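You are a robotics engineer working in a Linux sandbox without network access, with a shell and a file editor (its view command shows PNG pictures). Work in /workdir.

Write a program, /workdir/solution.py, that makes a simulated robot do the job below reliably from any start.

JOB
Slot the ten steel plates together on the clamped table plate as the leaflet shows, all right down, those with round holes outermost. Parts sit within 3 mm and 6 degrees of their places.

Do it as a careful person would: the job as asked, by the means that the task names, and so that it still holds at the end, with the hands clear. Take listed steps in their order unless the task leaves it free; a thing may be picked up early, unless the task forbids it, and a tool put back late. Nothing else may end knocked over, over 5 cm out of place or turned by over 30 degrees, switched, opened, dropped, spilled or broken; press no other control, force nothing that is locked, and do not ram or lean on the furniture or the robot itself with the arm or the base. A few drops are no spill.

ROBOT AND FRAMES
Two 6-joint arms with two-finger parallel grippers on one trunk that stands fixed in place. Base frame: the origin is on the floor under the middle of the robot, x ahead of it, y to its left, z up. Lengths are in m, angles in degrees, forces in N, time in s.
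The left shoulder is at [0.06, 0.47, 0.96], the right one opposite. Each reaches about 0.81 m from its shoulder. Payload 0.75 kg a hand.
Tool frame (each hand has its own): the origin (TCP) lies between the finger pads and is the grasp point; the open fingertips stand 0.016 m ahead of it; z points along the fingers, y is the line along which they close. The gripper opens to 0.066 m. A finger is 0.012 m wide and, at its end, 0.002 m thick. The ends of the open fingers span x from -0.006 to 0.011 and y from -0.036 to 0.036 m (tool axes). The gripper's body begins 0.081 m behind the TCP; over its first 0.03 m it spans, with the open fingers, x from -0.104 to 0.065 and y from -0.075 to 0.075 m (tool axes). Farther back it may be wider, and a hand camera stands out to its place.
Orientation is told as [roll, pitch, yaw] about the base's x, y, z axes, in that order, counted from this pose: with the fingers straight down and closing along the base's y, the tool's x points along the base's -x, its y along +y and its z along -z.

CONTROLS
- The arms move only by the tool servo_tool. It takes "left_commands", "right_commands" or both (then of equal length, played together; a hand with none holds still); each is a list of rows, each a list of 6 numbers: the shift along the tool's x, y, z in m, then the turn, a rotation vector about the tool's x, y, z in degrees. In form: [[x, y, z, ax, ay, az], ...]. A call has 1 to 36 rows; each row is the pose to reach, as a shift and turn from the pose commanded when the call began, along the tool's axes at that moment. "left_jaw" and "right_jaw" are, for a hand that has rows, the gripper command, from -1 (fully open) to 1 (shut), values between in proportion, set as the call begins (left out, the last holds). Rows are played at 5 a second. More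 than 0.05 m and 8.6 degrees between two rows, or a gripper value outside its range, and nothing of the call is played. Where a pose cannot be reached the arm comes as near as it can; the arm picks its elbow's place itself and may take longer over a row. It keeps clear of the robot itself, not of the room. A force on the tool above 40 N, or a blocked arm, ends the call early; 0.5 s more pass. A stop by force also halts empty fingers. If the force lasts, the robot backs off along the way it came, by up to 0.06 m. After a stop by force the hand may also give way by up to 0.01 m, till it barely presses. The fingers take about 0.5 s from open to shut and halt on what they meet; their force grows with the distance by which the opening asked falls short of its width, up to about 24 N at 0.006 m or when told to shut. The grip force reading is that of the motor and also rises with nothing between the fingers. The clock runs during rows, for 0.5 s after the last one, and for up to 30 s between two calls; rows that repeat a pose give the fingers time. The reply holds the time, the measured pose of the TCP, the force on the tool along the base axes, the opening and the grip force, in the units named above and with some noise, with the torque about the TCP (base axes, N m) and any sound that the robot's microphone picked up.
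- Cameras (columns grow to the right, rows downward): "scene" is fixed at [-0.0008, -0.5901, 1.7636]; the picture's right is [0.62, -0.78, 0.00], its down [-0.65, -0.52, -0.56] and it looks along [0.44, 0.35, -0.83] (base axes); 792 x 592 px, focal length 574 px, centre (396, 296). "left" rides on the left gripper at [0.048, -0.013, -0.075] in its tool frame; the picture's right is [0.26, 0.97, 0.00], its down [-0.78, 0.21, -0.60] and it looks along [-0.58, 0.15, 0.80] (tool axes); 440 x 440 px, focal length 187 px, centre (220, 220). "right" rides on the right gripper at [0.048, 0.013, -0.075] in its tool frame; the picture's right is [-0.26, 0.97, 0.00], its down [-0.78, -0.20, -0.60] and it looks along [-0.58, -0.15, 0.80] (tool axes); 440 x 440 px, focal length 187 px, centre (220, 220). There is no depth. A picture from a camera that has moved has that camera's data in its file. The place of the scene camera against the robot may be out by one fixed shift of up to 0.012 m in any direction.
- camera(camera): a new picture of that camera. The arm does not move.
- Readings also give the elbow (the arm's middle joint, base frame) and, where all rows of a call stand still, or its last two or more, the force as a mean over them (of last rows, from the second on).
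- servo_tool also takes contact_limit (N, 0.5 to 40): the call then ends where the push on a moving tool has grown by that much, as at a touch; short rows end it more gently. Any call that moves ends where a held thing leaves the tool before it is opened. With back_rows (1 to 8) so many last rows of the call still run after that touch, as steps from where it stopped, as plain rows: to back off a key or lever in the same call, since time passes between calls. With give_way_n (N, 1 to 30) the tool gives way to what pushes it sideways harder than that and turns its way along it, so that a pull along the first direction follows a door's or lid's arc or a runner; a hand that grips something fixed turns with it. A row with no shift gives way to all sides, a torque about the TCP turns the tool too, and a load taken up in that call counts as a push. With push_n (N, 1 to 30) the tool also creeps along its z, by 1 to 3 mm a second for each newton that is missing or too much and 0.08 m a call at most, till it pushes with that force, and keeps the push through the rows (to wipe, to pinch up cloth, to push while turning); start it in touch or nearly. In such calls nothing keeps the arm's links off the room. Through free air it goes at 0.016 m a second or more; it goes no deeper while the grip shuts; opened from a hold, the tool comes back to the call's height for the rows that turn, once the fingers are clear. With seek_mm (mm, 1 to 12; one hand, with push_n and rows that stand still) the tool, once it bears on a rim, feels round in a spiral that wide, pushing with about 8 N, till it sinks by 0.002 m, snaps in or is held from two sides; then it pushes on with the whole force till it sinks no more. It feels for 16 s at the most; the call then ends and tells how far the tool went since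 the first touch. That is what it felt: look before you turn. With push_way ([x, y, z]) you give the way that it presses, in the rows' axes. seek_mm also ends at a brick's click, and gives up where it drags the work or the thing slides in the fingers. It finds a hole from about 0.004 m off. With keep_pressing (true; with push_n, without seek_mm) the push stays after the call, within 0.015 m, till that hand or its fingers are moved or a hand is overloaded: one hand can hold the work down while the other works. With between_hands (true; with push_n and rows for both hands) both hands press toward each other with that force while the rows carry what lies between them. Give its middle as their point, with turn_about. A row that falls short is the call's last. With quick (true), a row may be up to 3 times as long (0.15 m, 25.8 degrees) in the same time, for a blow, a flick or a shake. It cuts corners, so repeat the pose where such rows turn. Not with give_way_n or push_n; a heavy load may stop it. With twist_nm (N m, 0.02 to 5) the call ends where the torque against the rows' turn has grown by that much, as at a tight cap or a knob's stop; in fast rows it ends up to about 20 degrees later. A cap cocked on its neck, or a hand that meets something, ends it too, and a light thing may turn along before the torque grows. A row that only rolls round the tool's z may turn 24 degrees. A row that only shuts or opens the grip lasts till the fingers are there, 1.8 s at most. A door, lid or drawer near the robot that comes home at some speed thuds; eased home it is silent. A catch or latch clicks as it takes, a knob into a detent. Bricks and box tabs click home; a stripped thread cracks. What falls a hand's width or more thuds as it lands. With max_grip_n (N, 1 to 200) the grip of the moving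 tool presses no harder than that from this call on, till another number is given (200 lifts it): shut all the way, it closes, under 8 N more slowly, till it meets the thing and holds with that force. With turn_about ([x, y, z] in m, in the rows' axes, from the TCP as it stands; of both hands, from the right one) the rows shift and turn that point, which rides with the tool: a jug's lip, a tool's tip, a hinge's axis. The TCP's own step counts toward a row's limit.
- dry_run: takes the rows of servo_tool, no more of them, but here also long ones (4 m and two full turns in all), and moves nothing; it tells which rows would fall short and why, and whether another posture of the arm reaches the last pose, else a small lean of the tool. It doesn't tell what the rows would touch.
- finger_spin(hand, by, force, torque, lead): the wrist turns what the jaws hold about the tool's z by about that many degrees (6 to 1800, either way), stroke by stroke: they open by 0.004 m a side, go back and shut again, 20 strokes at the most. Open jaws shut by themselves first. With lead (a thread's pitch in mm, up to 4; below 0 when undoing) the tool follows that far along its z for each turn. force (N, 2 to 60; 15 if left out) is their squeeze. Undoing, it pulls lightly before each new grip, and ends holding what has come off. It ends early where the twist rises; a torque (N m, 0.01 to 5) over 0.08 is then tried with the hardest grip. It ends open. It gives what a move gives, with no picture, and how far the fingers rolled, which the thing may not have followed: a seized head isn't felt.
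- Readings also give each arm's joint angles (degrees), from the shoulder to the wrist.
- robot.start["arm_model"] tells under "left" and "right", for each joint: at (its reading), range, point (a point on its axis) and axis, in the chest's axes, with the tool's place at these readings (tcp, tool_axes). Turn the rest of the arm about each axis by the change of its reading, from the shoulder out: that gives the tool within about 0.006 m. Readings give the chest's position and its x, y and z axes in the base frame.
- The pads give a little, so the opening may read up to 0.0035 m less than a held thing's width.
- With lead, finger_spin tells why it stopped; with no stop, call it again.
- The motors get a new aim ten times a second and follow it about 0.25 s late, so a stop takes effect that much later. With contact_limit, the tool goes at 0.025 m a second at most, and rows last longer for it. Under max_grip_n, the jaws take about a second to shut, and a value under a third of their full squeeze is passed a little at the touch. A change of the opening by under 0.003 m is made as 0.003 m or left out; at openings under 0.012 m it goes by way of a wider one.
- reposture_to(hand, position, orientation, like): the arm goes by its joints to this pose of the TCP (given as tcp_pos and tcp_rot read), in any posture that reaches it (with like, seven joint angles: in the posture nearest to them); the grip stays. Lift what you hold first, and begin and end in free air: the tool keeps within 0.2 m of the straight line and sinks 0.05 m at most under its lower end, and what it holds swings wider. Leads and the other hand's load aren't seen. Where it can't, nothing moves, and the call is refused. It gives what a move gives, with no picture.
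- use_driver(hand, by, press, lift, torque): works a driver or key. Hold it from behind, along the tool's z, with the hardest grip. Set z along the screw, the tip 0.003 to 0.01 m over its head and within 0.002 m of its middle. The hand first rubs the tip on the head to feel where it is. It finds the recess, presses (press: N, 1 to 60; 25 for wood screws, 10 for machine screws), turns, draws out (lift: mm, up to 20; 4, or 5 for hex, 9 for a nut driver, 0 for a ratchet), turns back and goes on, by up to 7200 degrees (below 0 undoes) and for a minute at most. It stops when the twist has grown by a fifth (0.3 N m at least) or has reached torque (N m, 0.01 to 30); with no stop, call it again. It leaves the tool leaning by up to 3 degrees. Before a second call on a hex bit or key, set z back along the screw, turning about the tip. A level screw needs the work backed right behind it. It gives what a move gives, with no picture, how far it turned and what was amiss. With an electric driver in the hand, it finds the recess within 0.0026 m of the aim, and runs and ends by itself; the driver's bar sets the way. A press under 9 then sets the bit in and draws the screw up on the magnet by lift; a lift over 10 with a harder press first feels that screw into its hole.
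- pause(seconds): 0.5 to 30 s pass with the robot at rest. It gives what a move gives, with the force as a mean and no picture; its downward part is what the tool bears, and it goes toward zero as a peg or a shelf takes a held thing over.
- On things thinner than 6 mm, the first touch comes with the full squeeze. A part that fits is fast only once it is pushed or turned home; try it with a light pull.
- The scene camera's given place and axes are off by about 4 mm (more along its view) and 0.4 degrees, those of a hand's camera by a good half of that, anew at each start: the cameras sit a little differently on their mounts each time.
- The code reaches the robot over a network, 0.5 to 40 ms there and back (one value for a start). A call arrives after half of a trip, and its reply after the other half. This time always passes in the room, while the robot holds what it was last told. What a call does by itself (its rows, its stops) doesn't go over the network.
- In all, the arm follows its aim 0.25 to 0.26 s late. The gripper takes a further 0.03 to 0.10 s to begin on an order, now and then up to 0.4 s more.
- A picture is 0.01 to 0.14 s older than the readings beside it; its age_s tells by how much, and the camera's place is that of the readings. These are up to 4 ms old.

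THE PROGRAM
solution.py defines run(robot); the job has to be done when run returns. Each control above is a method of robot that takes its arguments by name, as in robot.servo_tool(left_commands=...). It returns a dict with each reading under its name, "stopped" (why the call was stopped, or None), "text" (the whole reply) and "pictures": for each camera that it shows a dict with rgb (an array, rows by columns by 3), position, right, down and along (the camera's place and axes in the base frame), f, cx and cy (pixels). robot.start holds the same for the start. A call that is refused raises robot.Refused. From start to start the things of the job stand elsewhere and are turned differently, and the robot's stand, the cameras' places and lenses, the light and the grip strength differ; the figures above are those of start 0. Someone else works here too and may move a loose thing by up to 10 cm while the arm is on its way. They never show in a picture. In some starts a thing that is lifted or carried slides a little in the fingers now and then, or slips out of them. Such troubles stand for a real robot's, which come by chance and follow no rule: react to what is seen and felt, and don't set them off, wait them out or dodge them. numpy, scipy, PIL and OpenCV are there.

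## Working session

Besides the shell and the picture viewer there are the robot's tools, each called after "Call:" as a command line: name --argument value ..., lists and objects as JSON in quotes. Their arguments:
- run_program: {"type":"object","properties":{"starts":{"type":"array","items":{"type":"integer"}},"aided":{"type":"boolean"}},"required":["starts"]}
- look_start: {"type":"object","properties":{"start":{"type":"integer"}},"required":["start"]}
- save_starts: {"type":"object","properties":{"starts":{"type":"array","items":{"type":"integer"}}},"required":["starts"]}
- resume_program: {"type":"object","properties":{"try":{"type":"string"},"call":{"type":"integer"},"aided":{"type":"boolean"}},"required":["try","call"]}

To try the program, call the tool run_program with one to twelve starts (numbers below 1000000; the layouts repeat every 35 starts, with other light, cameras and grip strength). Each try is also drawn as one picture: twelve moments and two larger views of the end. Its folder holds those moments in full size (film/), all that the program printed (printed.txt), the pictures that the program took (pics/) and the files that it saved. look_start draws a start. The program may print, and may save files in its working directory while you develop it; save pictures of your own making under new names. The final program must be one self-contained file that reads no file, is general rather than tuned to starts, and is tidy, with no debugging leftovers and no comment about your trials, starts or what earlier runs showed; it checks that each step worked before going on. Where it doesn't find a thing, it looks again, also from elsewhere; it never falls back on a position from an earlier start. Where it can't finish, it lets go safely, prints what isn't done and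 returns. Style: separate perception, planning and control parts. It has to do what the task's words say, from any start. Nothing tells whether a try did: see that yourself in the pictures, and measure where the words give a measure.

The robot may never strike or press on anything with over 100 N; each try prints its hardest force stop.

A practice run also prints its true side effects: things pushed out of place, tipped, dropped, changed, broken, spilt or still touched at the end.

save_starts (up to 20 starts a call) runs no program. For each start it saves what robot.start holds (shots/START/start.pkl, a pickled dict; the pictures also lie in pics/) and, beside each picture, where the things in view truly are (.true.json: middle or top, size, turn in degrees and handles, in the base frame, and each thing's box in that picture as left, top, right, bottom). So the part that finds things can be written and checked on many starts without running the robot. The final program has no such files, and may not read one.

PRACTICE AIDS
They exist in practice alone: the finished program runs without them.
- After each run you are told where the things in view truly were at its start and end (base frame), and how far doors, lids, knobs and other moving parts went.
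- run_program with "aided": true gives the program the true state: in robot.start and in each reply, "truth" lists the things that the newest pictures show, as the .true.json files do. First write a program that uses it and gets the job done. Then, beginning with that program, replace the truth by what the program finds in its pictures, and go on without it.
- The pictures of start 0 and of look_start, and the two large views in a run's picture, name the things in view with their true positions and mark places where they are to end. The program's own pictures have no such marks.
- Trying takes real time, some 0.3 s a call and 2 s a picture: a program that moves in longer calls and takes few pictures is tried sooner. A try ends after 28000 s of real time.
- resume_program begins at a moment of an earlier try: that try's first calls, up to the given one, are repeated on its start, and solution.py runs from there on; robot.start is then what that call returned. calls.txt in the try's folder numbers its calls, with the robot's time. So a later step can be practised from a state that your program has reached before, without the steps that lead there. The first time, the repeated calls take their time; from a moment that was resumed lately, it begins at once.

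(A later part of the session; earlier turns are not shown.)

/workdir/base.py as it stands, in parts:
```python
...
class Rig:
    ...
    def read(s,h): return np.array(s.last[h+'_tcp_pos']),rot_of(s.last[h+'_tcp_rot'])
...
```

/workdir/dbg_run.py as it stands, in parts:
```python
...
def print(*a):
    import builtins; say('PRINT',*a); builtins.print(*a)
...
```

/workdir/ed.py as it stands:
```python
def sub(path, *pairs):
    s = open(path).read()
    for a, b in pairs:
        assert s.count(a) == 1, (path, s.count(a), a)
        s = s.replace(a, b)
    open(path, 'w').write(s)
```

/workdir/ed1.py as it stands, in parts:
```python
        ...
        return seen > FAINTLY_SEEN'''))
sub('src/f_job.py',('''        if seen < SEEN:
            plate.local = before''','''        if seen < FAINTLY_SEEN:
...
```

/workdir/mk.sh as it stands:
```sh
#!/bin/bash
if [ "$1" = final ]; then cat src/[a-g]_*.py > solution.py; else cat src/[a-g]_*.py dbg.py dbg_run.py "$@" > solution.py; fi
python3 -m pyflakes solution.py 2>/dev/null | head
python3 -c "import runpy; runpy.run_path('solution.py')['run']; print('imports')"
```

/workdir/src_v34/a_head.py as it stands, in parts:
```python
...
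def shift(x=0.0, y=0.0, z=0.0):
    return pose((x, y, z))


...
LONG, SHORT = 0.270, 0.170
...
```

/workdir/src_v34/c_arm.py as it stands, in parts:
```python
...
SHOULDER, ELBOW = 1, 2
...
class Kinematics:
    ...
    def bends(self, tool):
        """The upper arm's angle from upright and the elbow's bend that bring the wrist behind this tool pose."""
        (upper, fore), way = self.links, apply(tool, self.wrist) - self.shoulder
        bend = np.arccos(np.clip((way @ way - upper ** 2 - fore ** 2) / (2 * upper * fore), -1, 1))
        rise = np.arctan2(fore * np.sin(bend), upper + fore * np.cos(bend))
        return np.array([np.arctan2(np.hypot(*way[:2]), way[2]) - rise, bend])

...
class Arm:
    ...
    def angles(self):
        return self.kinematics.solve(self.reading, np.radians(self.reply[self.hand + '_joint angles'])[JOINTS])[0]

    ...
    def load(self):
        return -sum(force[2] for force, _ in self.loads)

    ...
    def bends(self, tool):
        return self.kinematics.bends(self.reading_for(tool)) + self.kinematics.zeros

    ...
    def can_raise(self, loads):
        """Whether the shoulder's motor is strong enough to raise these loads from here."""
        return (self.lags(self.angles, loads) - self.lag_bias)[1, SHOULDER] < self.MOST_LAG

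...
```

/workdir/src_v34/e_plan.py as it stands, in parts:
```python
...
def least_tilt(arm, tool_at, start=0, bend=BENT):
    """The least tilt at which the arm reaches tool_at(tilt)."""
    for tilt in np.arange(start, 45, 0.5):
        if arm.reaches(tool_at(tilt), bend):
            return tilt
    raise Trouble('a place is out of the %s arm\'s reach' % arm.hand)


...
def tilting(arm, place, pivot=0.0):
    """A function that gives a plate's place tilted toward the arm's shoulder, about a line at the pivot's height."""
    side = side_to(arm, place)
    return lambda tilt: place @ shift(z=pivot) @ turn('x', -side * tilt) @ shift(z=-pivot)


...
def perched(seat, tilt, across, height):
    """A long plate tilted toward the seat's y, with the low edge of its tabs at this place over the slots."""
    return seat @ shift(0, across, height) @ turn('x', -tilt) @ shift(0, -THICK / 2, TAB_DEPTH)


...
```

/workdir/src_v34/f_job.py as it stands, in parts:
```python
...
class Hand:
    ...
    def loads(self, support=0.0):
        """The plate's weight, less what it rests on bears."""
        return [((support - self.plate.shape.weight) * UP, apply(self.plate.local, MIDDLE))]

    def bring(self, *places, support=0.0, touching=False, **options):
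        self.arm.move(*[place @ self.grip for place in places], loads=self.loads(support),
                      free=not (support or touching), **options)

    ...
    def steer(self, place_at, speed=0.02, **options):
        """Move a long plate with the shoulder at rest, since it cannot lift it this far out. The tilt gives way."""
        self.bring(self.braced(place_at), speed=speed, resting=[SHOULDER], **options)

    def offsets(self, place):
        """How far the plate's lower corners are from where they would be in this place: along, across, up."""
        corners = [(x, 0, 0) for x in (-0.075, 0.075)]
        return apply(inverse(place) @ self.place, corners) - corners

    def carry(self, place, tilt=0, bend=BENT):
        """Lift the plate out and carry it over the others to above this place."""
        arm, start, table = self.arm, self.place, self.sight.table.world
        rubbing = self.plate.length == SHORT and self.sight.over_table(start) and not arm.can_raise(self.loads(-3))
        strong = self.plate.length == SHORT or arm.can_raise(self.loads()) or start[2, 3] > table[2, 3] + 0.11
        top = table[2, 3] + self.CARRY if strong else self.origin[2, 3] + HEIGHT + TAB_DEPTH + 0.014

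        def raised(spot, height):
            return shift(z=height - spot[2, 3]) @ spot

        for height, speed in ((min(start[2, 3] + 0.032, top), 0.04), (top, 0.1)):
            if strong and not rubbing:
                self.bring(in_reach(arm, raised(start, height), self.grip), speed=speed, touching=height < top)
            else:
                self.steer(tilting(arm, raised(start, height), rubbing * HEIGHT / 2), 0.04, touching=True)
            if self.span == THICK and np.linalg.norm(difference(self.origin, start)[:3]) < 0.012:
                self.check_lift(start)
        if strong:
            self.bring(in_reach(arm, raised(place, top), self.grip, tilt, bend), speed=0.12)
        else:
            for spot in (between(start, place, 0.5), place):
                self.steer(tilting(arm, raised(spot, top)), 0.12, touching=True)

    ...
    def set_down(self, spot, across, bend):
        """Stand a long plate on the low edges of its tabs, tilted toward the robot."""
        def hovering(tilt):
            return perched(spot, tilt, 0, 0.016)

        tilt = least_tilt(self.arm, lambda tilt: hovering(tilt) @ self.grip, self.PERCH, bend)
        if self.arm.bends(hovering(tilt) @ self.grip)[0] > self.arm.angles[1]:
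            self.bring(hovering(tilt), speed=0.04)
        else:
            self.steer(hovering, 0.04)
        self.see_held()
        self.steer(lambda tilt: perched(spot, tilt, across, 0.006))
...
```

```bash
cd /workdir && grep -n -B25 -A40 "STOPPED" runs/037_start5/log.txt | cut -c1-240 | grep -v "right_\|left_" | head -80; sed -n 70,120p dbg_run.py
```

```text
288-   go l [ 0.1 -1.5  2.9 -0.2 -0.4  0.2] q [  64.   54.   71. -108.   69.   38.] F [3.6, -9.0, -10.2] w 0.0498
289-#63 c247  r surprise [-0.   3.   0.5  1.  -0.6  0.3] sup 0.67
290-      plate moved [-1.3 -0.4 -0.6  0.2 -0.2 -0.2] sup [0.67] off [ -2.8  -5.7 142.4  -0.2  -0.    0. ] tabs [[-3.8, 136.4], [-3.7, 136.5]] ERR [-1.3 -1.8  0.4] yaw 0.0 tilt 0.2/0
291-   go l [-0.5 -0.   3.4 -0.3 -0.3  0. ] q [  64.   53.   72. -108.   69.   39.] F [6.3, -13.1, -10.7] w 0.0498
292-#64 c249  r surprise [-0.4  0.8  0.1 -0.1 -0.1 -0.1] sup 0.66
293-      plate moved [ 0.2 -0.1  0.1  0.   0.   0. ] sup [0.7] off [  0.1  -4.7 143.5  -0.3   0.3   0.1] tabs [[-2.8, 137.8], [-2.6, 137.2]] ERR [-0.4 -0.8  0.5] yaw 0.1 tilt 0.4/0
294-> reach_for c250
295-   go r [ 0.2  0.2 -0.7  0.1 -0.2  0.3] q [ 38.  47.  36.  25.  75. 125.] F [-15.9, -11.6, -4.8] w 0.0201
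296-#65 c253  r surprise [-4.   1.7 -3.   0.  -0.4  1.1] sup 0.61
297-      plate moved [ 0.3 -0.5  1.2 -0.1  0.1  0.2] sup [0.46] off [  0.4  -5.1 144.7  -0.3   0.5   0.3] tabs [[-3.4, 139.1], [-2.9, 138.3]] ERR [ 0.  -1.4  1.7] yaw 0.3 tilt 0.6/0
298-   go r [-0.3  0.1  0.2  0.1 -0.1  0.1] q [ 38.  48.  38.  26.  74. 125.] F [2.7, 1.9, 4.0] w 0.0201
299-#66 c255  r surprise [-0.3 -0.2  0.1  0.1  0.   0. ] sup 0.63
300-      plate moved [ 0.1 -0.1  0.2  0.2  0.2  0. ] sup [0.46] off [  0.5  -5.2 144.9  -0.2   0.6   0.3] tabs [[-3.5, 139.4], [-2.9, 138.3]] ERR [ 0.1 -1.3  1.9] yaw 0.3 tilt 0.6/0
301-   go r [-0.2 -1.1 -4.5 -0.   0.3 -0. ] q [ 37.  48.  42.  26.  70. 123.] F [1.3, -0.1, 2.3] w 0.0201
302-     nudge [-0.2 -1.2 -4.5 -0.   0.3 -0. ] F [-2.1, -2.3, 0.5]
303-     nudge [ 0.6 -2.6 -2.6 -0.5  0.2 -0.2] F [-15.0, -11.5, -2.9]
304-> close_on c258
305-> take_over c259
306-   go r [ 2.4  1.8  2.5  0.4 -0.4 -0.2] q [ 37.  49.  41.  26.  71. 124.] F [10.5, 6.5, 4.5] w 0.0038
307-   go l [ 1.5  1.4  8.1 -0.6 -0.7  0.4] q [  63.   52.   72. -109.   69.   39.] F [4.8, -8.0, -2.7] w 0.0657
308-   go l [ 1.   0.3 -1.6  0.2 -0.  -0.2] q [  71.   48.   82. -105.   76.   42.] F [4.3, -10.5, -5.3] w 0.0657
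309-#67 c264 GLANCE [ 0.1 -0.7  0.1  0.4 -0.   0. ] sup 0.62
310-> carry c264
311-   go r [ 0.5  0.9  0.   0.3 -0.3  0. ] q [ 38.  50.  50.  28.  61. 118.] F [0.9, 0.8, 0.2] w 0.0038
312-   go r [ 0.2  0.8 -1.9  0.  -0.   0. ] q [ 38.  51.  49.  28.  61. 118.] F [-12.6, -9.6, -4.9] w 0.0038
313:   STOPPED call 267 time_s: 522.9
325-PRINT Once more, since the right arm was stopped: stopped in row 4 (right hand): the force on the tool passed its limit at 40 N (the readings are from after the stop); the commanded pose is now the measured one
326-> carry c267
327-   go r [ 4.4  5.  22.7  1.7 -1.3 -0.7] q [ 38.  48.  53.  26.  60. 120.] F [-2.3, -2.1, -8.5] w 0.004
328-   go r [ 5.3  2.7 10.1  1.2 -0.2 -0.8] q [ 38.  48.  55.  26.  58. 119.] F [12.3, 9.2, -3.5] w 0.004
329-   go r [ 4.   4.  10.1  0.8 -0.4 -0.7] q [ 38.  48.  55.  27.  57. 118.] F [12.3, 9.8, -3.7] w 0.004
330-   go r [ 5.3  1.6  9.5  0.8 -0.3 -0.8] q [ 38.  48.  56.  29.  56. 116.] F [12.3, 9.4, -4.0] w 0.004
331-#68 c274  r surprise [-0.3  0.2 -1.1  0.4  0.1  0.3] sup 0.63 l surprise [ 4.   6.1 -1.7  0.9 -0.6  1.4] sup 0.71
332-      plate moved [ 3.8 -0.3  0.5  0.2 -3.9 -0.1] sup [0.61 0.68] off [ 6.5 -5.3 79.7 -1.7 -5.1 -0.7] tabs [[-3.0, 69.2], [-4.0, 78.2]] ERR [-0.4 -0.5 -0.4] yaw 0.4 tilt 5.4/5
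333-> set_down c274
334-   go r [ 6.1  3.8  7.6  1.1 -0.5 -0.6] q [ 41.  48.  64.  22.  42. 117.] F [11.0, 8.6, -6.0] w 0.004
335-#69 c277  r surprise [ 0.5 -0.6 -0.1 -0.2  0.5 -0.1] sup 0.60 l surprise [ 0.2  0.1 -1.3 -0.3 -0.4 -0.4] sup 0.67
336-      plate moved [ 1.   0.3 -1.4  0.1  0.1 -0. ] sup [0.52 0.77] off [ 4.9 -8.2 29.  -9.5 -0.8 -0.7] tabs [[-6.6, 21.9], [-7.7, 23.5]] ERR [ 0.5  0.6 -0.3] yaw 0.4 tilt 9.5/10
337-   go r [ 5.6  3.   8.4  1.1 -0.3 -0.5] q [ 41.  48.  66.  22.  40. 116.] F [10.6, 7.8, -5.5] w 0.004
338-> creep c278
339-     nudge [ 2.8  3.8  4.4  0.8 -0.8 -0. ] F [8.8, 7.6, -6.2]
340-     nudge [ 1.3  2.2  1.6  0.5 -0.5  0. ] F [10.0, 8.7, -6.4]
341-     nudge [ 0.8  0.5  0.5 -0.1 -0.4 -0.2] F [7.1, 5.5, -6.8]
342-     nudge [-0.9  0.2 -1.2  0.   0.1 -0. ] F [8.2, 8.9, -6.6]
343-     nudge [-1.8  0.  -1.5 -0.1  0.2  0.1] F [7.3, 6.1, -7.7]
344-     nudge [-2.3 -1.3 -1.5 -0.3  0.6  0.1] F [-4.5, -2.2, -6.8]
345-     nudge [-0.7 -1.5 -1.4 -0.4  0.2  0.1] F [2.6, 1.6, -6.6]
346-     nudge [ 0.1 -0.3  0.4 -0.2 -0.2  0.3] F [-2.8, -2.7, -6.4]
347-   go r [ 2.2  3.4  5.3  0.5 -0.5 -0.1] q [ 42.  48.  68.  22.  38. 115.] F [-1.1, -0.8, -3.9] w 0.004
348-> drag_in c287
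349-> creep c287
350-     nudge [ 0.4  1.9 -1.   0.3 -1.1 -0.2] F [-3.3, -2.7, -4.9]
351-     nudge [ 2.3 -0.1 -0.3  0.2 -0.5 -0.5] F [-5.7, -5.0, -4.8]
352-     nudge [ 1.3  0.4 -0.1  0.4 -0.3 -0.3] F [-3.5, -1.8, -5.4]
353-     nudge [ 1.4  0.9  2.   0.2 -0.2  0. ] F [-7.6, -5.9, -4.8]
    def __getattr__(s,name):
        f=getattr(s.robot,name)
        def g(**kw):
            r=f(**kw); keep={k:v for k,v in r.items() if k not in('pictures','text','truth')}
            if name=='camera': keep['pictures']={k:dict(p,rgb=cv2.imencode('.png',np.ascontiguousarray(p['rgb']))[1]) for k,p in r['pictures'].items()}
            s.calls.append((name,kw,keep))
            if r.get('truth'): TRUTH[:]=r['truth'] if isinstance(r['truth'],list) else r['truth'].get('things',[])
            if r.get('stopped'): say('   STOPPED call',len(s.calls),r['text'][:400])
            return r
        return g
_run=run
def run(robot):
    robot=Recorder(robot); REC.append(robot); t0=time.time()
    try: _run(robot)
    except Exception as e:
        import traceback; say(traceback.format_exc()); print(repr(e))
    say('real time %.0f'%(time.time()-t0))
    pickle.dump(GL,open('glances.pkl','wb'))
    for k in range(0,len(robot.calls),200): pickle.dump((robot.start,robot.calls[k:k+200]),open('replay%d.pkl'%(k//200),'wb'))
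    pickle.dump(DATA,open('data.pkl','wb'))
_glance=Sight.glance
def glance(s,arm,plate,*a):
    b=plate.local; _glance(s,arm,plate,*a); n=COUNT[0]; COUNT[0]+=1; pad=pose(apply(inverse(b),PAD))
    say('#%d c%d GLANCE %s sup %.2f'%(n,len(REC[0].calls),fmt(difference(b@pad,plate.local@pad)),support(s.views,[plate],s.parts)))
    cv2.imwrite('f%03d_%s.jpg'%(n,arm.hand),draw_fit(s.views[0],[plate],s.parts)[...,::-1],[1,92])
    GL.append(dict(call=len(REC[0].calls),hand=arm.hand,before=b,after=plate.local,length=plate.length,holed=plate.holed,camera=s.cameras[arm].local,n=len(a),picture=REC[0].calls[-1][2]['pictures'][arm.hand],width=arm.width))
Sight.glance=glance; GL=[]
```

```bash
cd /workdir && awk '/STOPPED/{f=1} f' runs/037_start3/log.txt | cut -c1-220 | grep -v "0.17 " | head -60; ls runs/037_start3/film | head -30
```

```text
   STOPPED call 141 time_s: 341.3
left_tcp_pos: [0.496, 0.317, 1.0078]
left_tcp_rot: [-21.1, 55.2, -153.8]
left_wrist_force: [-4.6, 3.2, -1.9]
left_moment: [-0.08, -0.06, -0.14]
left_width: 0.0
left_gripper_force: 20.6
left_joint angles: [40.8, 19.6, 0.0, 91.6, -59.0, 80.7, -84.8]
left_elbow: [0.179, 0.3681, 1.2228]
right_tcp_pos: [0.4067, -0.2994, 1.0047]
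right_tcp_rot: [0.5, 1.7, 31.6]
right_wrist_force: [0.0, -0.5
PRINT Looking again, since the left arm was stopped: stopped in row 17 (left hand): the held thing left the tool; the commanded pose is now the measured one
> take_stock c141
> let_go c141
> retreat c142
> retreat c144
#38 c148  l surprise [ 0.3 -0.2  0.  -0.   0.1 -0.2] sup 0.68 r surprise [-1.  -1.2 -0.4 -0.4  0.3 -0.2] sup 0.73
   FAULT [0.55 0.   0.74] [  0.   0.   0. -11.   0.  -0.]
> find_plates c148
#39 c152  l surprise [-0.1  0.2 -0.1  0.   0.   0. ] sup 0.75
#40 c154  l surprise [ 0.   0.3 -0.2  0.2  0.   0.2] sup 0.66
#41 c156  l surprise [-0.2 -0.7  0.4 -0.1 -0.  -0.1] sup 0.64
#42 c158  l surprise [-0.3 -0.5  0.2  0.1 -0.   0.1] sup 0.65
#43 c161  r surprise [ 0.   0.2  0.  -0.   0.  -0.1] sup 0.78
#44 c163  r surprise [-0.1  0.6  0.2  0.   0.1 -0. ] sup 0.71
#45 c165  r surprise [ 0.  -0.9  0.1  0.  -0.   0.1] sup 0.72
#46 c167  r surprise [ 0.2 -0.3  0.1  0.  -0.1 -0.1] sup 0.68
SURVEY False table [ -3.3  -1.1 -16.2   0.    0.   -0.1]
    0.27 True  [553.1 310.1 748.5] yaw 90.0 holes 0.65 [0.65 0.69 0.63 0.67 0.   0.   0.   0.  ]
    0.27 True  [605.6 310.2 748.5] yaw 90.0 holes 0.67 [0.65 0.57 0.65 0.63 0.29 0.   0.   0.  ]
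SURVEY False table [ -3.3  -1.1 -16.2   0.    0.   -0.1]
    0.27 True  [553.1 310.  748.3] yaw 90.0 holes 0.66 [0.64 0.69 0.63 0.68 0.   0.   0.   0.  ]
    0.27 True  [605.6 310.2 748.4] yaw 90.0 holes 0.68 [0.65 0.57 0.65 0.62 0.31 0.   0.   0.  ]
#47 c170  l surprise [-3.9  0.1 -2.   0.1  1.2 -0.2] sup 0.67
#48 c172  l surprise [ 0.2 -2.2  2.6 -0.3  0.  -0.3] sup 0.55
#49 c174  l surprise [-0.3  1.1  0.3  0.4 -0.2  0.3] sup 0.67
#50 c177  r surprise [-0.3 -0.8 -0.1 -0.2 -0.1 -0.1] sup 0.74
#51 c179  r surprise [-0.6 -1.2 -0.5 -0.4  0.3 -0. ] sup 0.69
#52 c181  r surprise [ 0.3 -0.6  0.1 -0.1 -0.2 -0.2] sup 0.68
SURVEY True table [ -3.3  -1.1 -16.2   0.    0.   -0.1]
    0.27 True  [553.3 310.1 748.1] yaw 90.0 holes 0.67 [0.64 0.69 0.65 0.68 0.   0.   0.   0.   0.69 0.55 0.69 0.   0.   0.  ]
    0.27 True  [605.7 310.2 748.2] yaw 90.0 holes 0.69 [0.64 0.57 0.65 0.62 0.33 0.   0.   0.   0.66 0.61 0.65 0.   0.4  0.  ]
SURVEY True table [ -3.3  -1.1 -16.2   0.    0.   -0.1]
    0.27 True  [553.3 310.1 748.1] yaw 90.0 holes 0.67 [0.64 0.69 0.65 0.68 0.   0.   0.   0.   0.69 0.55 0.69 0.   0.   0.  ]
    0.27 True  [605.7 310.2 748.2] yaw 90.0 holes 0.69 [0.64 0.57 0.65 0.62 0.33 0.   0.   0.   0.66 0.61 0.65 0.   0.4  0.  ]
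#53 c186  l surprise [-0.   0.2 -0.1  0.1 -0.   0. ] sup 0.69 r surprise [-0.1 -0.8 -0.  -0.2  0.1  0. ] sup 0.73
> straighten c186
#54 c188  l surprise [-0.  -0.1  0.   0.   0.   0. ] sup 0.69 r surprise [ 1.2  1.  -0.3  0.3 -0.4  0. ] sup 0.73
> retreat c188
> retreat c189
=== plate [0.6  0.01 0.74] to [0.55 0.   0.74] call 190
> pick_up c190
PRINT Looking again, since a fallen plate is hemmed in or out of reach
> take_stock c190
> retreat c190
> retreat c190
#55 c194  l surprise [ 0.2 -0.2 -0.  -0.  -0.1 -0. ] sup 0.68 r surprise [-0.8 -0.8  0.1 -0.2  0.3 -0.1] sup 0.73
   FAULT [0.55 0.   0.74] [  0.    0.    0.  -12.5   0.    0. ]
> find_plates c194
00_0s.png
01_25s.png
02_52s.png
03_107s.png
04_137s.png
05_174s.png
06_207s.png
07_271s.png
08_345s.png
09_451s.png
10_580s.png
11_725s.png
```

```bash
cd /workdir && python3 - <<'E'
import pickle,numpy as np
s,c=pickle.load(open('runs/037_start5/replay1.pkl','rb'))
for k in range(64,70):
    n,kw,r=c[k]
    print(200+k+1,n,{a:(b if not a.endswith('commands') else np.round(b,4).tolist()[:6]) for a,b in kw.items()})
    print('   ',r.get('right_tcp_pos'),r.get('right_wrist_force'),r.get('stopped'), r.get('left_tcp_pos'))
E
ls runs/037_start5/film
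```

```text
265 servo_tool {'right_commands': [[0.0017, 0.0002, 0.0005, -0.0603, 0.5831, -0.0016], [-0.0025, 0.0001, 0.0072, -0.069, 0.5777, 0.006], [-0.0088, -0.0002, 0.0169, 0.1498, 0.3614, 0.1498], [-0.013, -0.0003, 0.0235, 0.1477, 0.3512, 0.1556], [-0.0172, -0.0004, 0.0302, 0.1457, 0.3406, 0.1608], [-0.0215, -0.0006, 0.0368, 0.1447, 0.3294, 0.1661]]}
    [0.5124, -0.0197, 0.8844] [0.9, 0.8, 0.2] None [0.3971, 0.294, 0.9935]
266 servo_tool {'right_commands': [[0.003, 0.0022, -0.0023, -0.5629, 0.3596, -0.4022], [0.0023, 0.0015, -0.0026, -0.2736, 0.0522, -0.2314], [0.0023, 0.0015, -0.0026, -0.2736, 0.0522, -0.2314], [0.0023, 0.0015, -0.0026, -0.2736, 0.0522, -0.2314], [0.0023, 0.0015, -0.0026, -0.2736, 0.0522, -0.2314], [0.0023, 0.0015, -0.0026, -0.2736, 0.0522, -0.2314]]}
    [0.5121, -0.0198, 0.8824] [-12.6, -9.6, -4.9] None [0.3971, 0.294, 0.9935]
267 servo_tool {'right_commands': [[0.016, 0.0026, -0.0224, -1.882, 1.5814, -1.0993], [0.0151, -0.0037, -0.0232, -5.914, 1.7148, -3.4639], [0.0137, -0.0099, -0.0235, -9.9869, 1.8125, -5.8285], [0.0125, -0.0161, -0.0238, -14.0555, 1.9186, -8.2015], [0.0125, -0.0161, -0.0238, -14.0555, 1.9186, -8.2015], [0.0125, -0.0161, -0.0238, -14.0555, 1.9186, -8.2015]]}
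    [0.4971, -0.0269, 0.8354] [-9.6, -6.9, -4.0] stopped in row 4 (right hand): the force on the tool passed its limit at 40 N (the readings are from after the stop); the commanded pose is now the measured one [0.3972, 0.2941, 0.9934]
268 servo_tool {'right_commands': [[0.0259, 0.0123, -0.0336, -3.0743, 2.9098, -1.0157], [0.029, 0.0131, -0.0391, -2.4769, 2.9597, -0.6485], [0.0322, 0.0137, -0.0449, -1.8638, 3.0414, -0.2613], [0.0352, 0.0142, -0.0507, -1.2764, 3.0639, 0.0841], [0.0379, 0.0148, -0.0566, -0.7122, 3.0352, 0.3984], [0.0406, 0.0152, -0.0626, -0.1377, 3.0174, 0.727]]}
    [0.5043, -0.022, 0.8904] [-2.3, -2.1, -8.5] None [0.3972, 0.2941, 0.9934]
269 servo_tool {'right_commands': [[0.0046, -0.0004, 0.0007, -0.1041, 0.4457, 0.5708], [-0.0001, -0.0024, 0.0055, -0.0352, -0.116, 0.2947], [-0.005, -0.0045, 0.0102, 0.0487, -0.6934, 0.0074], [-0.0098, -0.0067, 0.015, 0.1385, -1.2722, -0.2904], [-0.0098, -0.0067, 0.015, 0.1385, -1.2722, -0.2904], [-0.0098, -0.0067, 0.015, 0.1385, -1.2722, -0.2904]]}
    [0.5041, -0.0242, 0.8809] [12.3, 9.2, -3.5] None [0.3972, 0.2941, 0.9934]
270 servo_tool {'right_commands': [[0.0088, 0.0044, -0.0069, -0.4608, 1.373, 0.6856], [0.0027, 0.0002, 0.0021, -0.007, 1.6688, -0.0017], [0.0027, 0.0002, 0.0021, -0.007, 1.6688, -0.0017], [0.0027, 0.0002, 0.0021, -0.007, 1.6688, -0.0017], [0.0027, 0.0002, 0.0021, -0.007, 1.6688, -0.0017], [0.0027, 0.0002, 0.0021, -0.007, 1.6688, -0.0017]]}
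    [0.5045, -0.0212, 0.8801] [12.3, 9.8, -3.7] None [0.3972, 0.2941, 0.9934]
00_0s.png
01_27s.png
02_67s.png
03_115s.png
04_151s.png
05_187s.png
06_252s.png
07_335s.png
08_417s.png
09_520s.png
10_645s.png
11_788s.png
```

```bash
cd /workdir && python3 - <<'E'
exec(open('ed.py').read())
sub('src/f_job.py',
("""    def offsets(self, place):
""","""    def descend(self, place_at, tilt, bend):
        \"\"\"Bring a long plate down at this tilt, or at the one that the reach or the weak shoulder calls for.\"\"\"
        tilt = least_tilt(self.arm, lambda tilt: place_at(tilt) @ self.grip, tilt, bend)
        if self.arm.bends(place_at(tilt) @ self.grip)[0] > self.arm.angles[SHOULDER]:
            self.bring(place_at(tilt), speed=0.04)
        else:
            self.steer(place_at, 0.04)

    def offsets(self, place):
"""),
("""        rubbing = self.plate.length == SHORT and""","""        if self.plate.length == LONG and start[2, 3] > table[2, 3] + 0.11:
            return self.descend(tilting(arm, shift(z=self.CARRY) @ place), tilt, bend)
        rubbing = self.plate.length == SHORT and"""),
(" or arm.can_raise(self.loads()) or start[2, 3] > table[2, 3] + 0.11"," or arm.can_raise(self.loads())"),
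("""        def hovering(tilt):
            return perched(spot, tilt, 0, 0.016)

        tilt = least_tilt(self.arm, lambda tilt: hovering(tilt) @ self.grip, self.PERCH, bend)
        if self.arm.bends(hovering(tilt) @ self.grip)[0] > self.arm.angles[1]:
            self.bring(hovering(tilt), speed=0.04)
        else:
            self.steer(hovering, 0.04)
""","""        self.descend(lambda tilt: perched(spot, tilt, 0, 0.016), self.PERCH, bend)
"""))
E
./mk.sh && grep -n "descend" src/*.py
```

```text
imports
src/f_job.py:113:    def descend(self, place_at, tilt, bend):
src/f_job.py:130:            return self.descend(tilting(arm, shift(z=self.CARRY) @ place), tilt, bend)
src/f_job.py:322:        self.descend(lambda tilt: perched(spot, tilt, 0, 0.016), self.PERCH, bend)
```

Call:
run_program --starts '[100,101,102,103,104,105,106,107,108,109,110,111]' --aided true

```text
start 100: the program ran to its end; ended at 1544 s after 651 calls; force stops 0; side effects: none; picture: runs/038_start100/film.png
truly, at the start (base frame, m): long holed plate middle [0.606, 0.31, 0.77], turned -90.0 degrees; long plain rib middle [0.502, 0.31, 0.77], turned -90.0 degrees; long plain rib middle [0.658, 0.31, 0.77], turned -90.0 degrees; long holed plate middle [0.554, 0.31, 0.77], turned -90.0 degrees; short holed plate middle [0.58, -0.277, 0.773], turned 0.0 degrees; short plain rib middle [0.58, -0.185, 0.773], turned 0.0 degrees; short plain rib middle [0.58, -0.231, 0.773], turned 0.0 degrees; short plain rib middle [0.58, -0.323, 0.773], turned 0.0 degrees; short plain rib middle [0.58, -0.415, 0.773], turned 0.0 degrees; short holed plate middle [0.58, -0.369, 0.773], turned 0.0 degrees
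truly, at the end (base frame, m): long holed plate middle [0.655, 0.005, 0.776], turned -90.0 degrees; long plain rib middle [0.555, 0.005, 0.776], turned -90.0 degrees; long plain rib middle [0.605, 0.005, 0.776], turned -90.0 degrees; long holed plate middle [0.505, 0.005, 0.776], turned -90.0 degrees; short holed plate middle [0.58, 0.13, 0.779], turned 0.0 degrees; short plain rib middle [0.58, -0.02, 0.779], turned 0.0 degrees; short plain rib middle [0.58, 0.03, 0.779], turned 0.0 degrees; short plain rib middle [0.58, 0.08, 0.779], turned 0.0 degrees; short plain rib middle [0.58, -0.07, 0.779], turned 0.0 degrees; short holed plate middle [0.58, -0.12, 0.779], turned 0.0 degrees; red tray middle [0.48, 0.67, 0.752], turned -90.0 degrees
Looking again, since the left arm was stopped: stopped in row 6 (left hand): the held thing left the tool; the commanded pose is now the measured one
Looking again, since the right arm was stopped: stopped in row 8 (right hand): the held thing left the tool; the commanded pose is now the measured one
All ten plates are slotted in and right down.

start 101: the simulator could not run this start; take another

start 102: the program ran to its end; ended at 1578 s after 728 calls; force stops 0; side effects: none; picture: runs/038_start102/film.png
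truly, at the start (base frame, m): long holed plate middle [0.606, 0.31, 0.77], turned -90.0 degrees; long plain rib middle [0.502, 0.31, 0.77], turned -90.0 degrees; long plain rib middle [0.658, 0.31, 0.77], turned -90.0 degrees; long holed plate middle [0.554, 0.31, 0.77], turned -90.0 degrees; short holed plate middle [0.58, -0.277, 0.773], turned 0.0 degrees; short plain rib middle [0.58, -0.185, 0.773], turned 0.0 degrees; short plain rib middle [0.58, -0.231, 0.773], turned 0.0 degrees; short plain rib middle [0.58, -0.323, 0.773], turned 0.0 degrees; short plain rib middle [0.58, -0.415, 0.773], turned 0.0 degrees; short holed plate middle [0.58, -0.369, 0.773], turned 0.0 degrees
truly, at the end (base frame, m): long holed plate middle [0.655, 0.005, 0.776], turned -90.0 degrees; long plain rib middle [0.555, 0.005, 0.776], turned -90.0 degrees; long plain rib middle [0.605, 0.005, 0.776], turned -90.0 degrees; long holed plate middle [0.505, 0.005, 0.776], turned -90.0 degrees; short holed plate middle [0.58, 0.13, 0.779], turned 0.0 degrees; short plain rib middle [0.581, -0.02, 0.779], turned 0.0 degrees; short plain rib middle [0.58, 0.03, 0.779], turned 0.0 degrees; short plain rib middle [0.58, 0.08, 0.779], turned 0.0 degrees; short plain rib middle [0.581, -0.07, 0.779], turned 0.0 degrees; short holed plate middle [0.58, -0.12, 0.779], turned 0.0 degrees
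Looking again, since the left arm was stopped: stopped in row 7 (left hand): the held thing left the tool; the commanded pose is now the measured one
All ten plates are slotted in and right down.

start 103: the program ran to its end; ended at 1333 s after 626 calls; force stops 0; side effects: none; picture: runs/038_start103/film.png
truly, at the start (base frame, m): long holed plate middle [0.606, 0.31, 0.77], turned -90.0 degrees; long plain rib middle [0.502, 0.31, 0.77], turned -90.0 degrees; long plain rib middle [0.658, 0.31, 0.77], turned -90.0 degrees; long holed plate middle [0.554, 0.31, 0.77], turned -90.0 degrees; short holed plate middle [0.58, -0.277, 0.773], turned 0.0 degrees; short plain rib middle [0.58, -0.185, 0.773], turned 0.0 degrees; short plain rib middle [0.58, -0.231, 0.773], turned 0.0 degrees; short plain rib middle [0.58, -0.323, 0.773], turned 0.0 degrees; short plain rib middle [0.58, -0.415, 0.773], turned 0.0 degrees; short holed plate middle [0.58, -0.369, 0.773], turned 0.0 degrees
truly, at the end (base frame, m): long holed plate middle [0.655, 0.005, 0.776], turned -90.0 degrees; long plain rib middle [0.555, 0.005, 0.776], turned -90.0 degrees; long plain rib middle [0.605, 0.005, 0.776], turned -90.0 degrees; long holed plate middle [0.505, 0.005, 0.776], turned -90.0 degrees; short holed plate middle [0.58, 0.129, 0.779], turned 0.0 degrees; short plain rib middle [0.58, -0.02, 0.779], turned 0.0 degrees; short plain rib middle [0.58, 0.03, 0.779], turned 0.0 degrees; short plain rib middle [0.58, 0.08, 0.779], turned 0.0 degrees; short plain rib middle [0.58, -0.07, 0.779], turned 0.0 degrees; short holed plate middle [0.58, -0.12, 0.779], turned 0.0 degrees
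All ten plates are slotted in and right down.

start 104: the program ran to its end; ended at 1077 s after 286 calls; force stops 0; side effects: none; picture: runs/038_start104/film.png
truly, at the start (base frame, m): long holed plate middle [0.606, 0.31, 0.77], turned -90.0 degrees; long plain rib middle [0.502, 0.31, 0.77], turned -90.0 degrees; long plain rib middle [0.658, 0.31, 0.77], turned -90.0 degrees; long holed plate middle [0.554, 0.31, 0.77], turned -90.0 degrees; short holed plate middle [0.58, -0.277, 0.773], turned 0.0 degrees; short plain rib middle [0.58, -0.185, 0.773], turned 0.0 degrees; short plain rib middle [0.58, -0.231, 0.773], turned 0.0 degrees; short plain rib middle [0.58, -0.323, 0.773], turned 0.0 degrees; short plain rib middle [0.58, -0.415, 0.773], turned 0.0 degrees; short holed plate middle [0.58, -0.369, 0.773], turned 0.0 degrees
truly, at the end (base frame, m): long holed plate middle [0.606, 0.31, 0.77], turned -90.0 degrees; long plain rib middle [0.605, 0.005, 0.776], turned -90.0 degrees; long plain rib middle [0.568, 0.057, 0.756], turned -88.0 degrees; long holed plate middle [0.553, 0.328, 0.77], turned -90.0 degrees; short holed plate middle [0.58, -0.277, 0.773], turned 0.0 degrees; short plain rib middle [0.58, -0.185, 0.773], turned 0.0 degrees; short plain rib middle [0.58, -0.231, 0.773], turned 0.0 degrees; short plain rib middle [0.58, -0.323, 0.773], turned 0.0 degrees; short plain rib middle [0.58, -0.415, 0.773], turned 0.0 degrees; short holed plate middle [0.58, -0.369, 0.773], turned 0.0 degrees; green tray middle [0.6, -0.625, 0.757], turned -90.0 degrees
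Looking again, since the left arm was stopped: stopped in row 7 (left hand): the held thing left the tool; the commanded pose is now the measured one
Looking again, since a fallen plate is hemmed in or out of reach
Looking again, since a fallen plate is hemmed in or out of reach
Looking again, since a fallen plate is hemmed in or out of reach
Giving up, since a fallen plate is hemmed in or out of reach
Not done: 9 plates are not slotted in, and 0 are not right down.

start 105: the program ran to its end; ended at 1539 s after 697 calls; force stops 1, the hardest at 40 N; side effects: none; picture: runs/038_start105/film.png
truly, at the start (base frame, m): long holed plate middle [0.606, 0.31, 0.77], turned -90.0 degrees; long plain rib middle [0.502, 0.31, 0.77], turned -90.0 degrees; long plain rib middle [0.658, 0.31, 0.77], turned -90.0 degrees; long holed plate middle [0.554, 0.31, 0.77], turned -90.0 degrees; short holed plate middle [0.58, -0.277, 0.773], turned 0.0 degrees; short plain rib middle [0.58, -0.185, 0.773], turned 0.0 degrees; short plain rib middle [0.58, -0.231, 0.773], turned 0.0 degrees; short plain rib middle [0.58, -0.323, 0.773], turned 0.0 degrees; short plain rib middle [0.58, -0.415, 0.773], turned 0.0 degrees; short holed plate middle [0.58, -0.369, 0.773], turned 0.0 degrees
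truly, at the end (base frame, m): long holed plate middle [0.655, 0.005, 0.776], turned -90.0 degrees; long plain rib middle [0.555, 0.005, 0.776], turned -90.0 degrees; long plain rib middle [0.605, 0.005, 0.776], turned -90.0 degrees; long holed plate middle [0.505, 0.005, 0.776], turned -90.0 degrees; short holed plate middle [0.58, 0.13, 0.779], turned 0.0 degrees; short plain rib middle [0.58, -0.02, 0.779], turned 0.0 degrees; short plain rib middle [0.58, 0.03, 0.779], turned 0.0 degrees; short plain rib middle [0.58, 0.08, 0.779], turned 0.0 degrees; short plain rib middle [0.58, -0.07, 0.779], turned 0.0 degrees; short holed plate middle [0.58, -0.12, 0.779], turned 0.0 degrees; green tray middle [0.6, -0.625, 0.757], turned -90.0 degrees
Looking again, since the left arm was stopped: stopped in row 7 (left hand): the held thing left the tool; the commanded pose is now the measured one
Once more, since the right arm was stopped: stopped in row 9 (right hand): the force on the tool passed its limit at 40 N (the readings are from after the stop); the commanded pose is now the measured one
All ten plates are slotted in and right down.

start 106: the program ran to its end; ended at 1238 s after 592 calls; force stops 0; side effects: none; picture: runs/038_start106/film.png
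truly, at the start (base frame, m): long holed plate middle [0.606, 0.31, 0.77], turned -90.0 degrees; long plain rib middle [0.502, 0.31, 0.77], turned -90.0 degrees; long plain rib middle [0.658, 0.31, 0.77], turned -90.0 degrees; long holed plate middle [0.554, 0.31, 0.77], turned -90.0 degrees; short holed plate middle [0.58, -0.277, 0.773], turned 0.0 degrees; short plain rib middle [0.58, -0.185, 0.773], turned 0.0 degrees; short plain rib middle [0.58, -0.231, 0.773], turned 0.0 degrees; short plain rib middle [0.58, -0.323, 0.773], turned 0.0 degrees; short plain rib middle [0.58, -0.415, 0.773], turned 0.0 degrees; short holed plate middle [0.58, -0.369, 0.773], turned 0.0 degrees; silver nozzle middle [0.45, 0.82, 0.897], turned -90.0 degrees; red tray middle [0.48, 0.67, 0.752], turned -90.0 degrees; burnt insulator middle [0.43, 0.93, 0.746], turned -90.0 degrees; torch leaflet middle [0.769, 0.82, 0.873], turned -90.0 degrees
truly, at the end (base frame, m): long holed plate middle [0.655, 0.005, 0.776], turned -90.0 degrees; long plain rib middle [0.555, 0.005, 0.776], turned -90.0 degrees; long plain rib middle [0.605, 0.005, 0.776], turned -90.0 degrees; long holed plate middle [0.505, 0.005, 0.776], turned -90.0 degrees; short holed plate middle [0.58, 0.131, 0.779], turned 0.0 degrees; short plain rib middle [0.58, -0.02, 0.779], turned 0.0 degrees; short plain rib middle [0.58, 0.03, 0.779], turned 0.0 degrees; short plain rib middle [0.58, 0.08, 0.779], turned 0.0 degrees; short plain rib middle [0.58, -0.07, 0.779], turned 0.0 degrees; short holed plate middle [0.58, -0.12, 0.779], turned 0.0 degrees
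All ten plates are slotted in and right down.

start 107: the program ran to its end; ended at 1622 s after 710 calls; force stops 0; side effects: none; picture: runs/038_start107/film.png
truly, at the start (base frame, m): long holed plate middle [0.606, 0.31, 0.77], turned -90.0 degrees; long plain rib middle [0.502, 0.31, 0.77], turned -90.0 degrees; long plain rib middle [0.658, 0.31, 0.77], turned -90.0 degrees; long holed plate middle [0.554, 0.31, 0.77], turned -90.0 degrees; short holed plate middle [0.58, -0.277, 0.773], turned 0.0 degrees; short plain rib middle [0.58, -0.185, 0.773], turned 0.0 degrees; short plain rib middle [0.58, -0.231, 0.773], turned 0.0 degrees; short plain rib middle [0.58, -0.323, 0.773], turned 0.0 degrees; short plain rib middle [0.58, -0.415, 0.773], turned 0.0 degrees; short holed plate middle [0.58, -0.369, 0.773], turned 0.0 degrees
truly, at the end (base frame, m): long holed plate middle [0.655, 0.005, 0.776], turned -90.0 degrees; long plain rib middle [0.555, 0.005, 0.776], turned -90.0 degrees; long plain rib middle [0.605, 0.005, 0.776], turned -90.0 degrees; long holed plate middle [0.505, 0.005, 0.776], turned -90.0 degrees; short holed plate middle [0.58, 0.131, 0.779], turned 0.0 degrees; short plain rib middle [0.58, -0.019, 0.779], turned 0.0 degrees; short plain rib middle [0.58, 0.03, 0.779], turned 0.0 degrees; short plain rib middle [0.58, 0.08, 0.779], turned 0.0 degrees; short plain rib middle [0.58, -0.07, 0.779], turned 0.0 degrees; short holed plate middle [0.58, -0.12, 0.779], turned 0.0 degrees
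Looking again, since the left arm was stopped: stopped in row 6 (left hand): the held thing left the tool; the commanded pose is now the measured one
Looking again, since the right arm was stopped: stopped in row 7 (right hand): the held thing left the tool; the commanded pose is now the measured one
Looking again, since the right arm was stopped: stopped in row 8 (right hand): the held thing left the tool; the commanded pose is now the measured one
All ten plates are slotted in and right down.

start 108: the program ran to its end; ended at 1285 s after 599 calls; force stops 0; side effects: none; picture: runs/038_start108/film.png
truly, at the start (base frame, m): long holed plate middle [0.606, 0.31, 0.77], turned -90.0 degrees; long plain rib middle [0.502, 0.31, 0.77], turned -90.0 degrees; long plain rib middle [0.658, 0.31, 0.77], turned -90.0 degrees; long holed plate middle [0.554, 0.31, 0.77], turned -90.0 degrees; short holed plate middle [0.58, -0.277, 0.773], turned 0.0 degrees; short plain rib middle [0.58, -0.185, 0.773], turned 0.0 degrees; short plain rib middle [0.58, -0.231, 0.773], turned 0.0 degrees; short plain rib middle [0.58, -0.323, 0.773], turned 0.0 degrees; short plain rib middle [0.58, -0.415, 0.773], turned 0.0 degrees; short holed plate middle [0.58, -0.369, 0.773], turned 0.0 degrees
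truly, at the end (base frame, m): long holed plate middle [0.655, 0.005, 0.776], turned -90.0 degrees; long plain rib middle [0.555, 0.005, 0.776], turned -90.0 degrees; long plain rib middle [0.605, 0.005, 0.776], turned -90.0 degrees; long holed plate middle [0.505, 0.005, 0.776], turned -90.0 degrees; short holed plate middle [0.58, 0.13, 0.779], turned 0.0 degrees; short plain rib middle [0.58, -0.02, 0.779], turned 0.0 degrees; short plain rib middle [0.58, 0.03, 0.779], turned 0.0 degrees; short plain rib middle [0.58, 0.08, 0.779], turned 0.0 degrees; short plain rib middle [0.58, -0.07, 0.779], turned 0.0 degrees; short holed plate middle [0.58, -0.12, 0.779], turned 0.0 degrees; red tray middle [0.48, 0.67, 0.752], turned -90.0 degrees
All ten plates are slotted in and right down.

start 109: the program ran to its end; ended at 1254 s after 589 calls; force stops 0; side effects: none; picture: runs/038_start109/film.png
truly, at the start (base frame, m): long holed plate middle [0.606, 0.31, 0.77], turned -90.0 degrees; long plain rib middle [0.502, 0.31, 0.77], turned -90.0 degrees; long plain rib middle [0.658, 0.31, 0.77], turned -90.0 degrees; long holed plate middle [0.554, 0.31, 0.77], turned -90.0 degrees; short holed plate middle [0.58, -0.277, 0.773], turned 0.0 degrees; short plain rib middle [0.58, -0.185, 0.773], turned 0.0 degrees; short plain rib middle [0.58, -0.231, 0.773], turned 0.0 degrees; short plain rib middle [0.58, -0.323, 0.773], turned 0.0 degrees; short plain rib middle [0.58, -0.415, 0.773], turned 0.0 degrees; short holed plate middle [0.58, -0.369, 0.773], turned 0.0 degrees; green tray middle [0.6, -0.625, 0.757], turned -90.0 degrees
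truly, at the end (base frame, m): long holed plate middle [0.655, 0.005, 0.776], turned -90.0 degrees; long plain rib middle [0.555, 0.005, 0.776], turned -90.0 degrees; long plain rib middle [0.605, 0.005, 0.776], turned -90.0 degrees; long holed plate middle [0.505, 0.005, 0.776], turned -90.0 degrees; short holed plate middle [0.58, 0.13, 0.779], turned 0.0 degrees; short plain rib middle [0.58, -0.02, 0.779], turned 0.0 degrees; short plain rib middle [0.58, 0.031, 0.779], turned 0.0 degrees; short plain rib middle [0.58, 0.081, 0.779], turned 0.0 degrees; short plain rib middle [0.58, -0.069, 0.779], turned 0.0 degrees; short holed plate middle [0.58, -0.12, 0.779], turned 0.0 degrees
All ten plates are slotted in and right down.

start 110: the simulator could not run this start; take another

start 111: the program ran to its end; ended at 1300 s after 612 calls; force stops 0; side effects: none; picture: runs/038_start111/film.png
truly, at the start (base frame, m): long holed plate middle [0.606, 0.31, 0.77], turned -90.0 degrees; long plain rib middle [0.502, 0.31, 0.77], turned -90.0 degrees; long plain rib middle [0.658, 0.31, 0.77], turned -90.0 degrees; long holed plate middle [0.554, 0.31, 0.77], turned -90.0 degrees; short holed plate middle [0.58, -0.277, 0.773], turned 0.0 degrees; short plain rib middle [0.58, -0.185, 0.773], turned 0.0 degrees; short plain rib middle [0.58, -0.231, 0.773], turned 0.0 degrees; short plain rib middle [0.58, -0.323, 0.773], turned 0.0 degrees; short plain rib middle [0.58, -0.415, 0.773], turned 0.0 degrees; short holed plate middle [0.58, -0.369, 0.773], turned 0.0 degrees
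truly, at the end (base frame, m): long holed plate middle [0.655, 0.006, 0.776], turned -90.0 degrees; long plain rib middle [0.555, 0.005, 0.776], turned -90.0 degrees; long plain rib middle [0.605, 0.005, 0.776], turned -90.0 degrees; long holed plate middle [0.505, 0.005, 0.776], turned -90.0 degrees; short holed plate middle [0.58, 0.13, 0.779], turned 0.0 degrees; short plain rib middle [0.58, -0.02, 0.779], turned 0.0 degrees; short plain rib middle [0.58, 0.03, 0.779], turned 0.0 degrees; short plain rib middle [0.58, 0.08, 0.779], turned 0.0 degrees; short plain rib middle [0.58, -0.069, 0.779], turned 0.0 degrees; short holed plate middle [0.58, -0.12, 0.779], turned 0.0 degrees
All ten plates are slotted in and right down.
```

```bash
cd /workdir && grep -n -B25 -A14 "STOPPED" runs/038_start104/log.txt | cut -c1-240 | head -80; ls runs/038_start104/film
```

```text
17-    0.17 False  [ 579.5 -231.4  748.2] yaw -0.0 holes 0.08 [0.   0.   0.   0.   0.41 0.5  0.38 0.51]
18-    0.17 False  [ 579.  -323.   749.9] yaw 179.8 holes 0.07 [0.   0.   0.   0.   0.33 0.47 0.44 0.44]
19-    0.17 True  [ 579.  -369.1  750.4] yaw 179.7 holes 0.39 [0.   0.   0.   0.   0.37 0.53 0.54 0.45]
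20-    0.17 False  [ 579.2 -415.3  750.9] yaw 179.7 holes 0.09 [0.   0.   0.   0.   0.34 0.42 0.52 0.39]
21-=== plate [0.66 0.31 0.74] to [0.61 0.01 0.75] call 23
22-> reach_for c23
23-   go l [-0.1  0.3 -0.2 -0.1 -0.3 -0. ] q [ 2. 61. 38. 34. 78. 85.] F [-20.1, 0.8, 1.7] w 0.02
24-#8 c26  l surprise [-2.2  6.3 -7.3  2.1  1.   1.5] sup 0.73
25-      plate moved [ 0.1  0.2  0.   0.5 -0.   0. ] sup [0.83] off [305.  -52.7  -5.7   0.4  -0.   -0. ] tabs [[-50.6, -11.7], [-50.7, -11.7]] ERR [-0.2 -0.   0.3] yaw -0.0 tilt 0.4/0
26-   go l [-0.4  0.8 -0.5  0.3  0.2  0.2] q [ 2. 64. 36. 36. 78. 83.] F [-17.8, 1.4, 3.1] w 0.02
27-#9 c28  l surprise [-0.3  0.1 -0.7 -0.   0.1  0. ] sup 0.77
28-      plate moved [-0.   0.5  0.   0.6 -0.   0. ] sup [0.74] off [305.  -52.2  -5.7   1.   -0.1  -0. ] tabs [[-50.1, -11.7], [-50.1, -11.6]] ERR [-0.4 -0.1  0.3] yaw -0.0 tilt 1.0/0
29-   go l [-0.5 -0.  -0.1 -0.1 -0.1 -0.1] q [ 2. 66. 37. 36. 77. 82.] F [3.3, -0.6, 2.5] w 0.02
30-> close_on c29
31-#10 c31 GLANCE [-0.2  2.   0.2 -0.6  0.1 -0.2] sup 0.83
32-> carry c31
33-   go l [-0.8 -2.3 -5.8 -0.3  0.4 -0.3] q [ 2. 66. 31. 36. 82. 87.] F [7.0, -0.2, -10.1] w 0.0037
34-#11 c33 GLANCE [-0.2 -0.   0.   0.5  0.5  0.2] sup 0.79
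35-   go l [-0.2 -0.3 -4.  -0.1  0.1 -0.1] q [ 2. 66. 23. 35. 89. 92.] F [0.3, -0.9, -8.7] w 0.0037
36-#12 c35 GLANCE [-0.2 -0.  -0.   0.4  0.1  0.2] sup 0.76
37-   go l [ 0.8 -0.4  5.1 -0.2 -0.5 -0.2] q [ 17.  66.  21.  33.  82. 105.] F [-1.9, 1.0, -6.3] w 0.0037
38-   go l [-0.1 -0.1  0.8 -0.1  0.1  0. ] q [ 33.  66.  23.  24.  63. 114.] F [-11.4, 7.4, -3.1] w 0.0037
39-#13 c40  l surprise [ 5.5  3.2  1.3 -0.9 -0.7  1.1] sup 0.72 r surprise [-2.8  2.4  0.1  0.6 -0.2  0.8] sup 0.61
40-      plate moved [ 0.4  1.8  1.1  0.1 -0.  -0. ] sup [0.78 0.57] off [  2.9  -5.8  67.9 -15.6   0.8   1.5] tabs [[-6.7, 62.4], [-4.3, 60.7]] ERR [-0.1  0.1  1.1] yaw 0.3 tilt 15.6/15
41-> set_down c40
42:   STOPPED call 41 time_s: 134.1
43-left_tcp_pos: [0.5955, 0.0248, 0.8337]
44-left_tcp_rot: [-18.1, 33.1, 79.4]
45-left_wrist_force: [10.5, -7.0, 0.1]
46-left_moment: [0.17, 0.16, -0.13]
47-left_width: 0.0
48-left_gripper_force: 25.5
49-left_joint angles: [33.9, 65.3, 0.0, 32.1, 26.0, 53.9, 108.6]
50-left_elbow: [0.307, 0.3041, 1.0312]
51-right_tcp_pos: [0.5165, -0.0683, 0.9041]
52-right_tcp_rot: [2.1, -37.1, 22.3]
53-right_wrist_force: [-1.8, -1.2
54-PRINT Looking again, since the left arm was stopped: stopped in row 7 (left hand): the held thing left the tool; the commanded pose is now the measured one
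55-> take_stock c41
56-> let_go c41
00_0s.png
01_22s.png
02_71s.png
03_120s.png
04_154s.png
05_215s.png
06_311s.png
07_383s.png
08_494s.png
09_625s.png
10_867s.png
11_1077s.png
```

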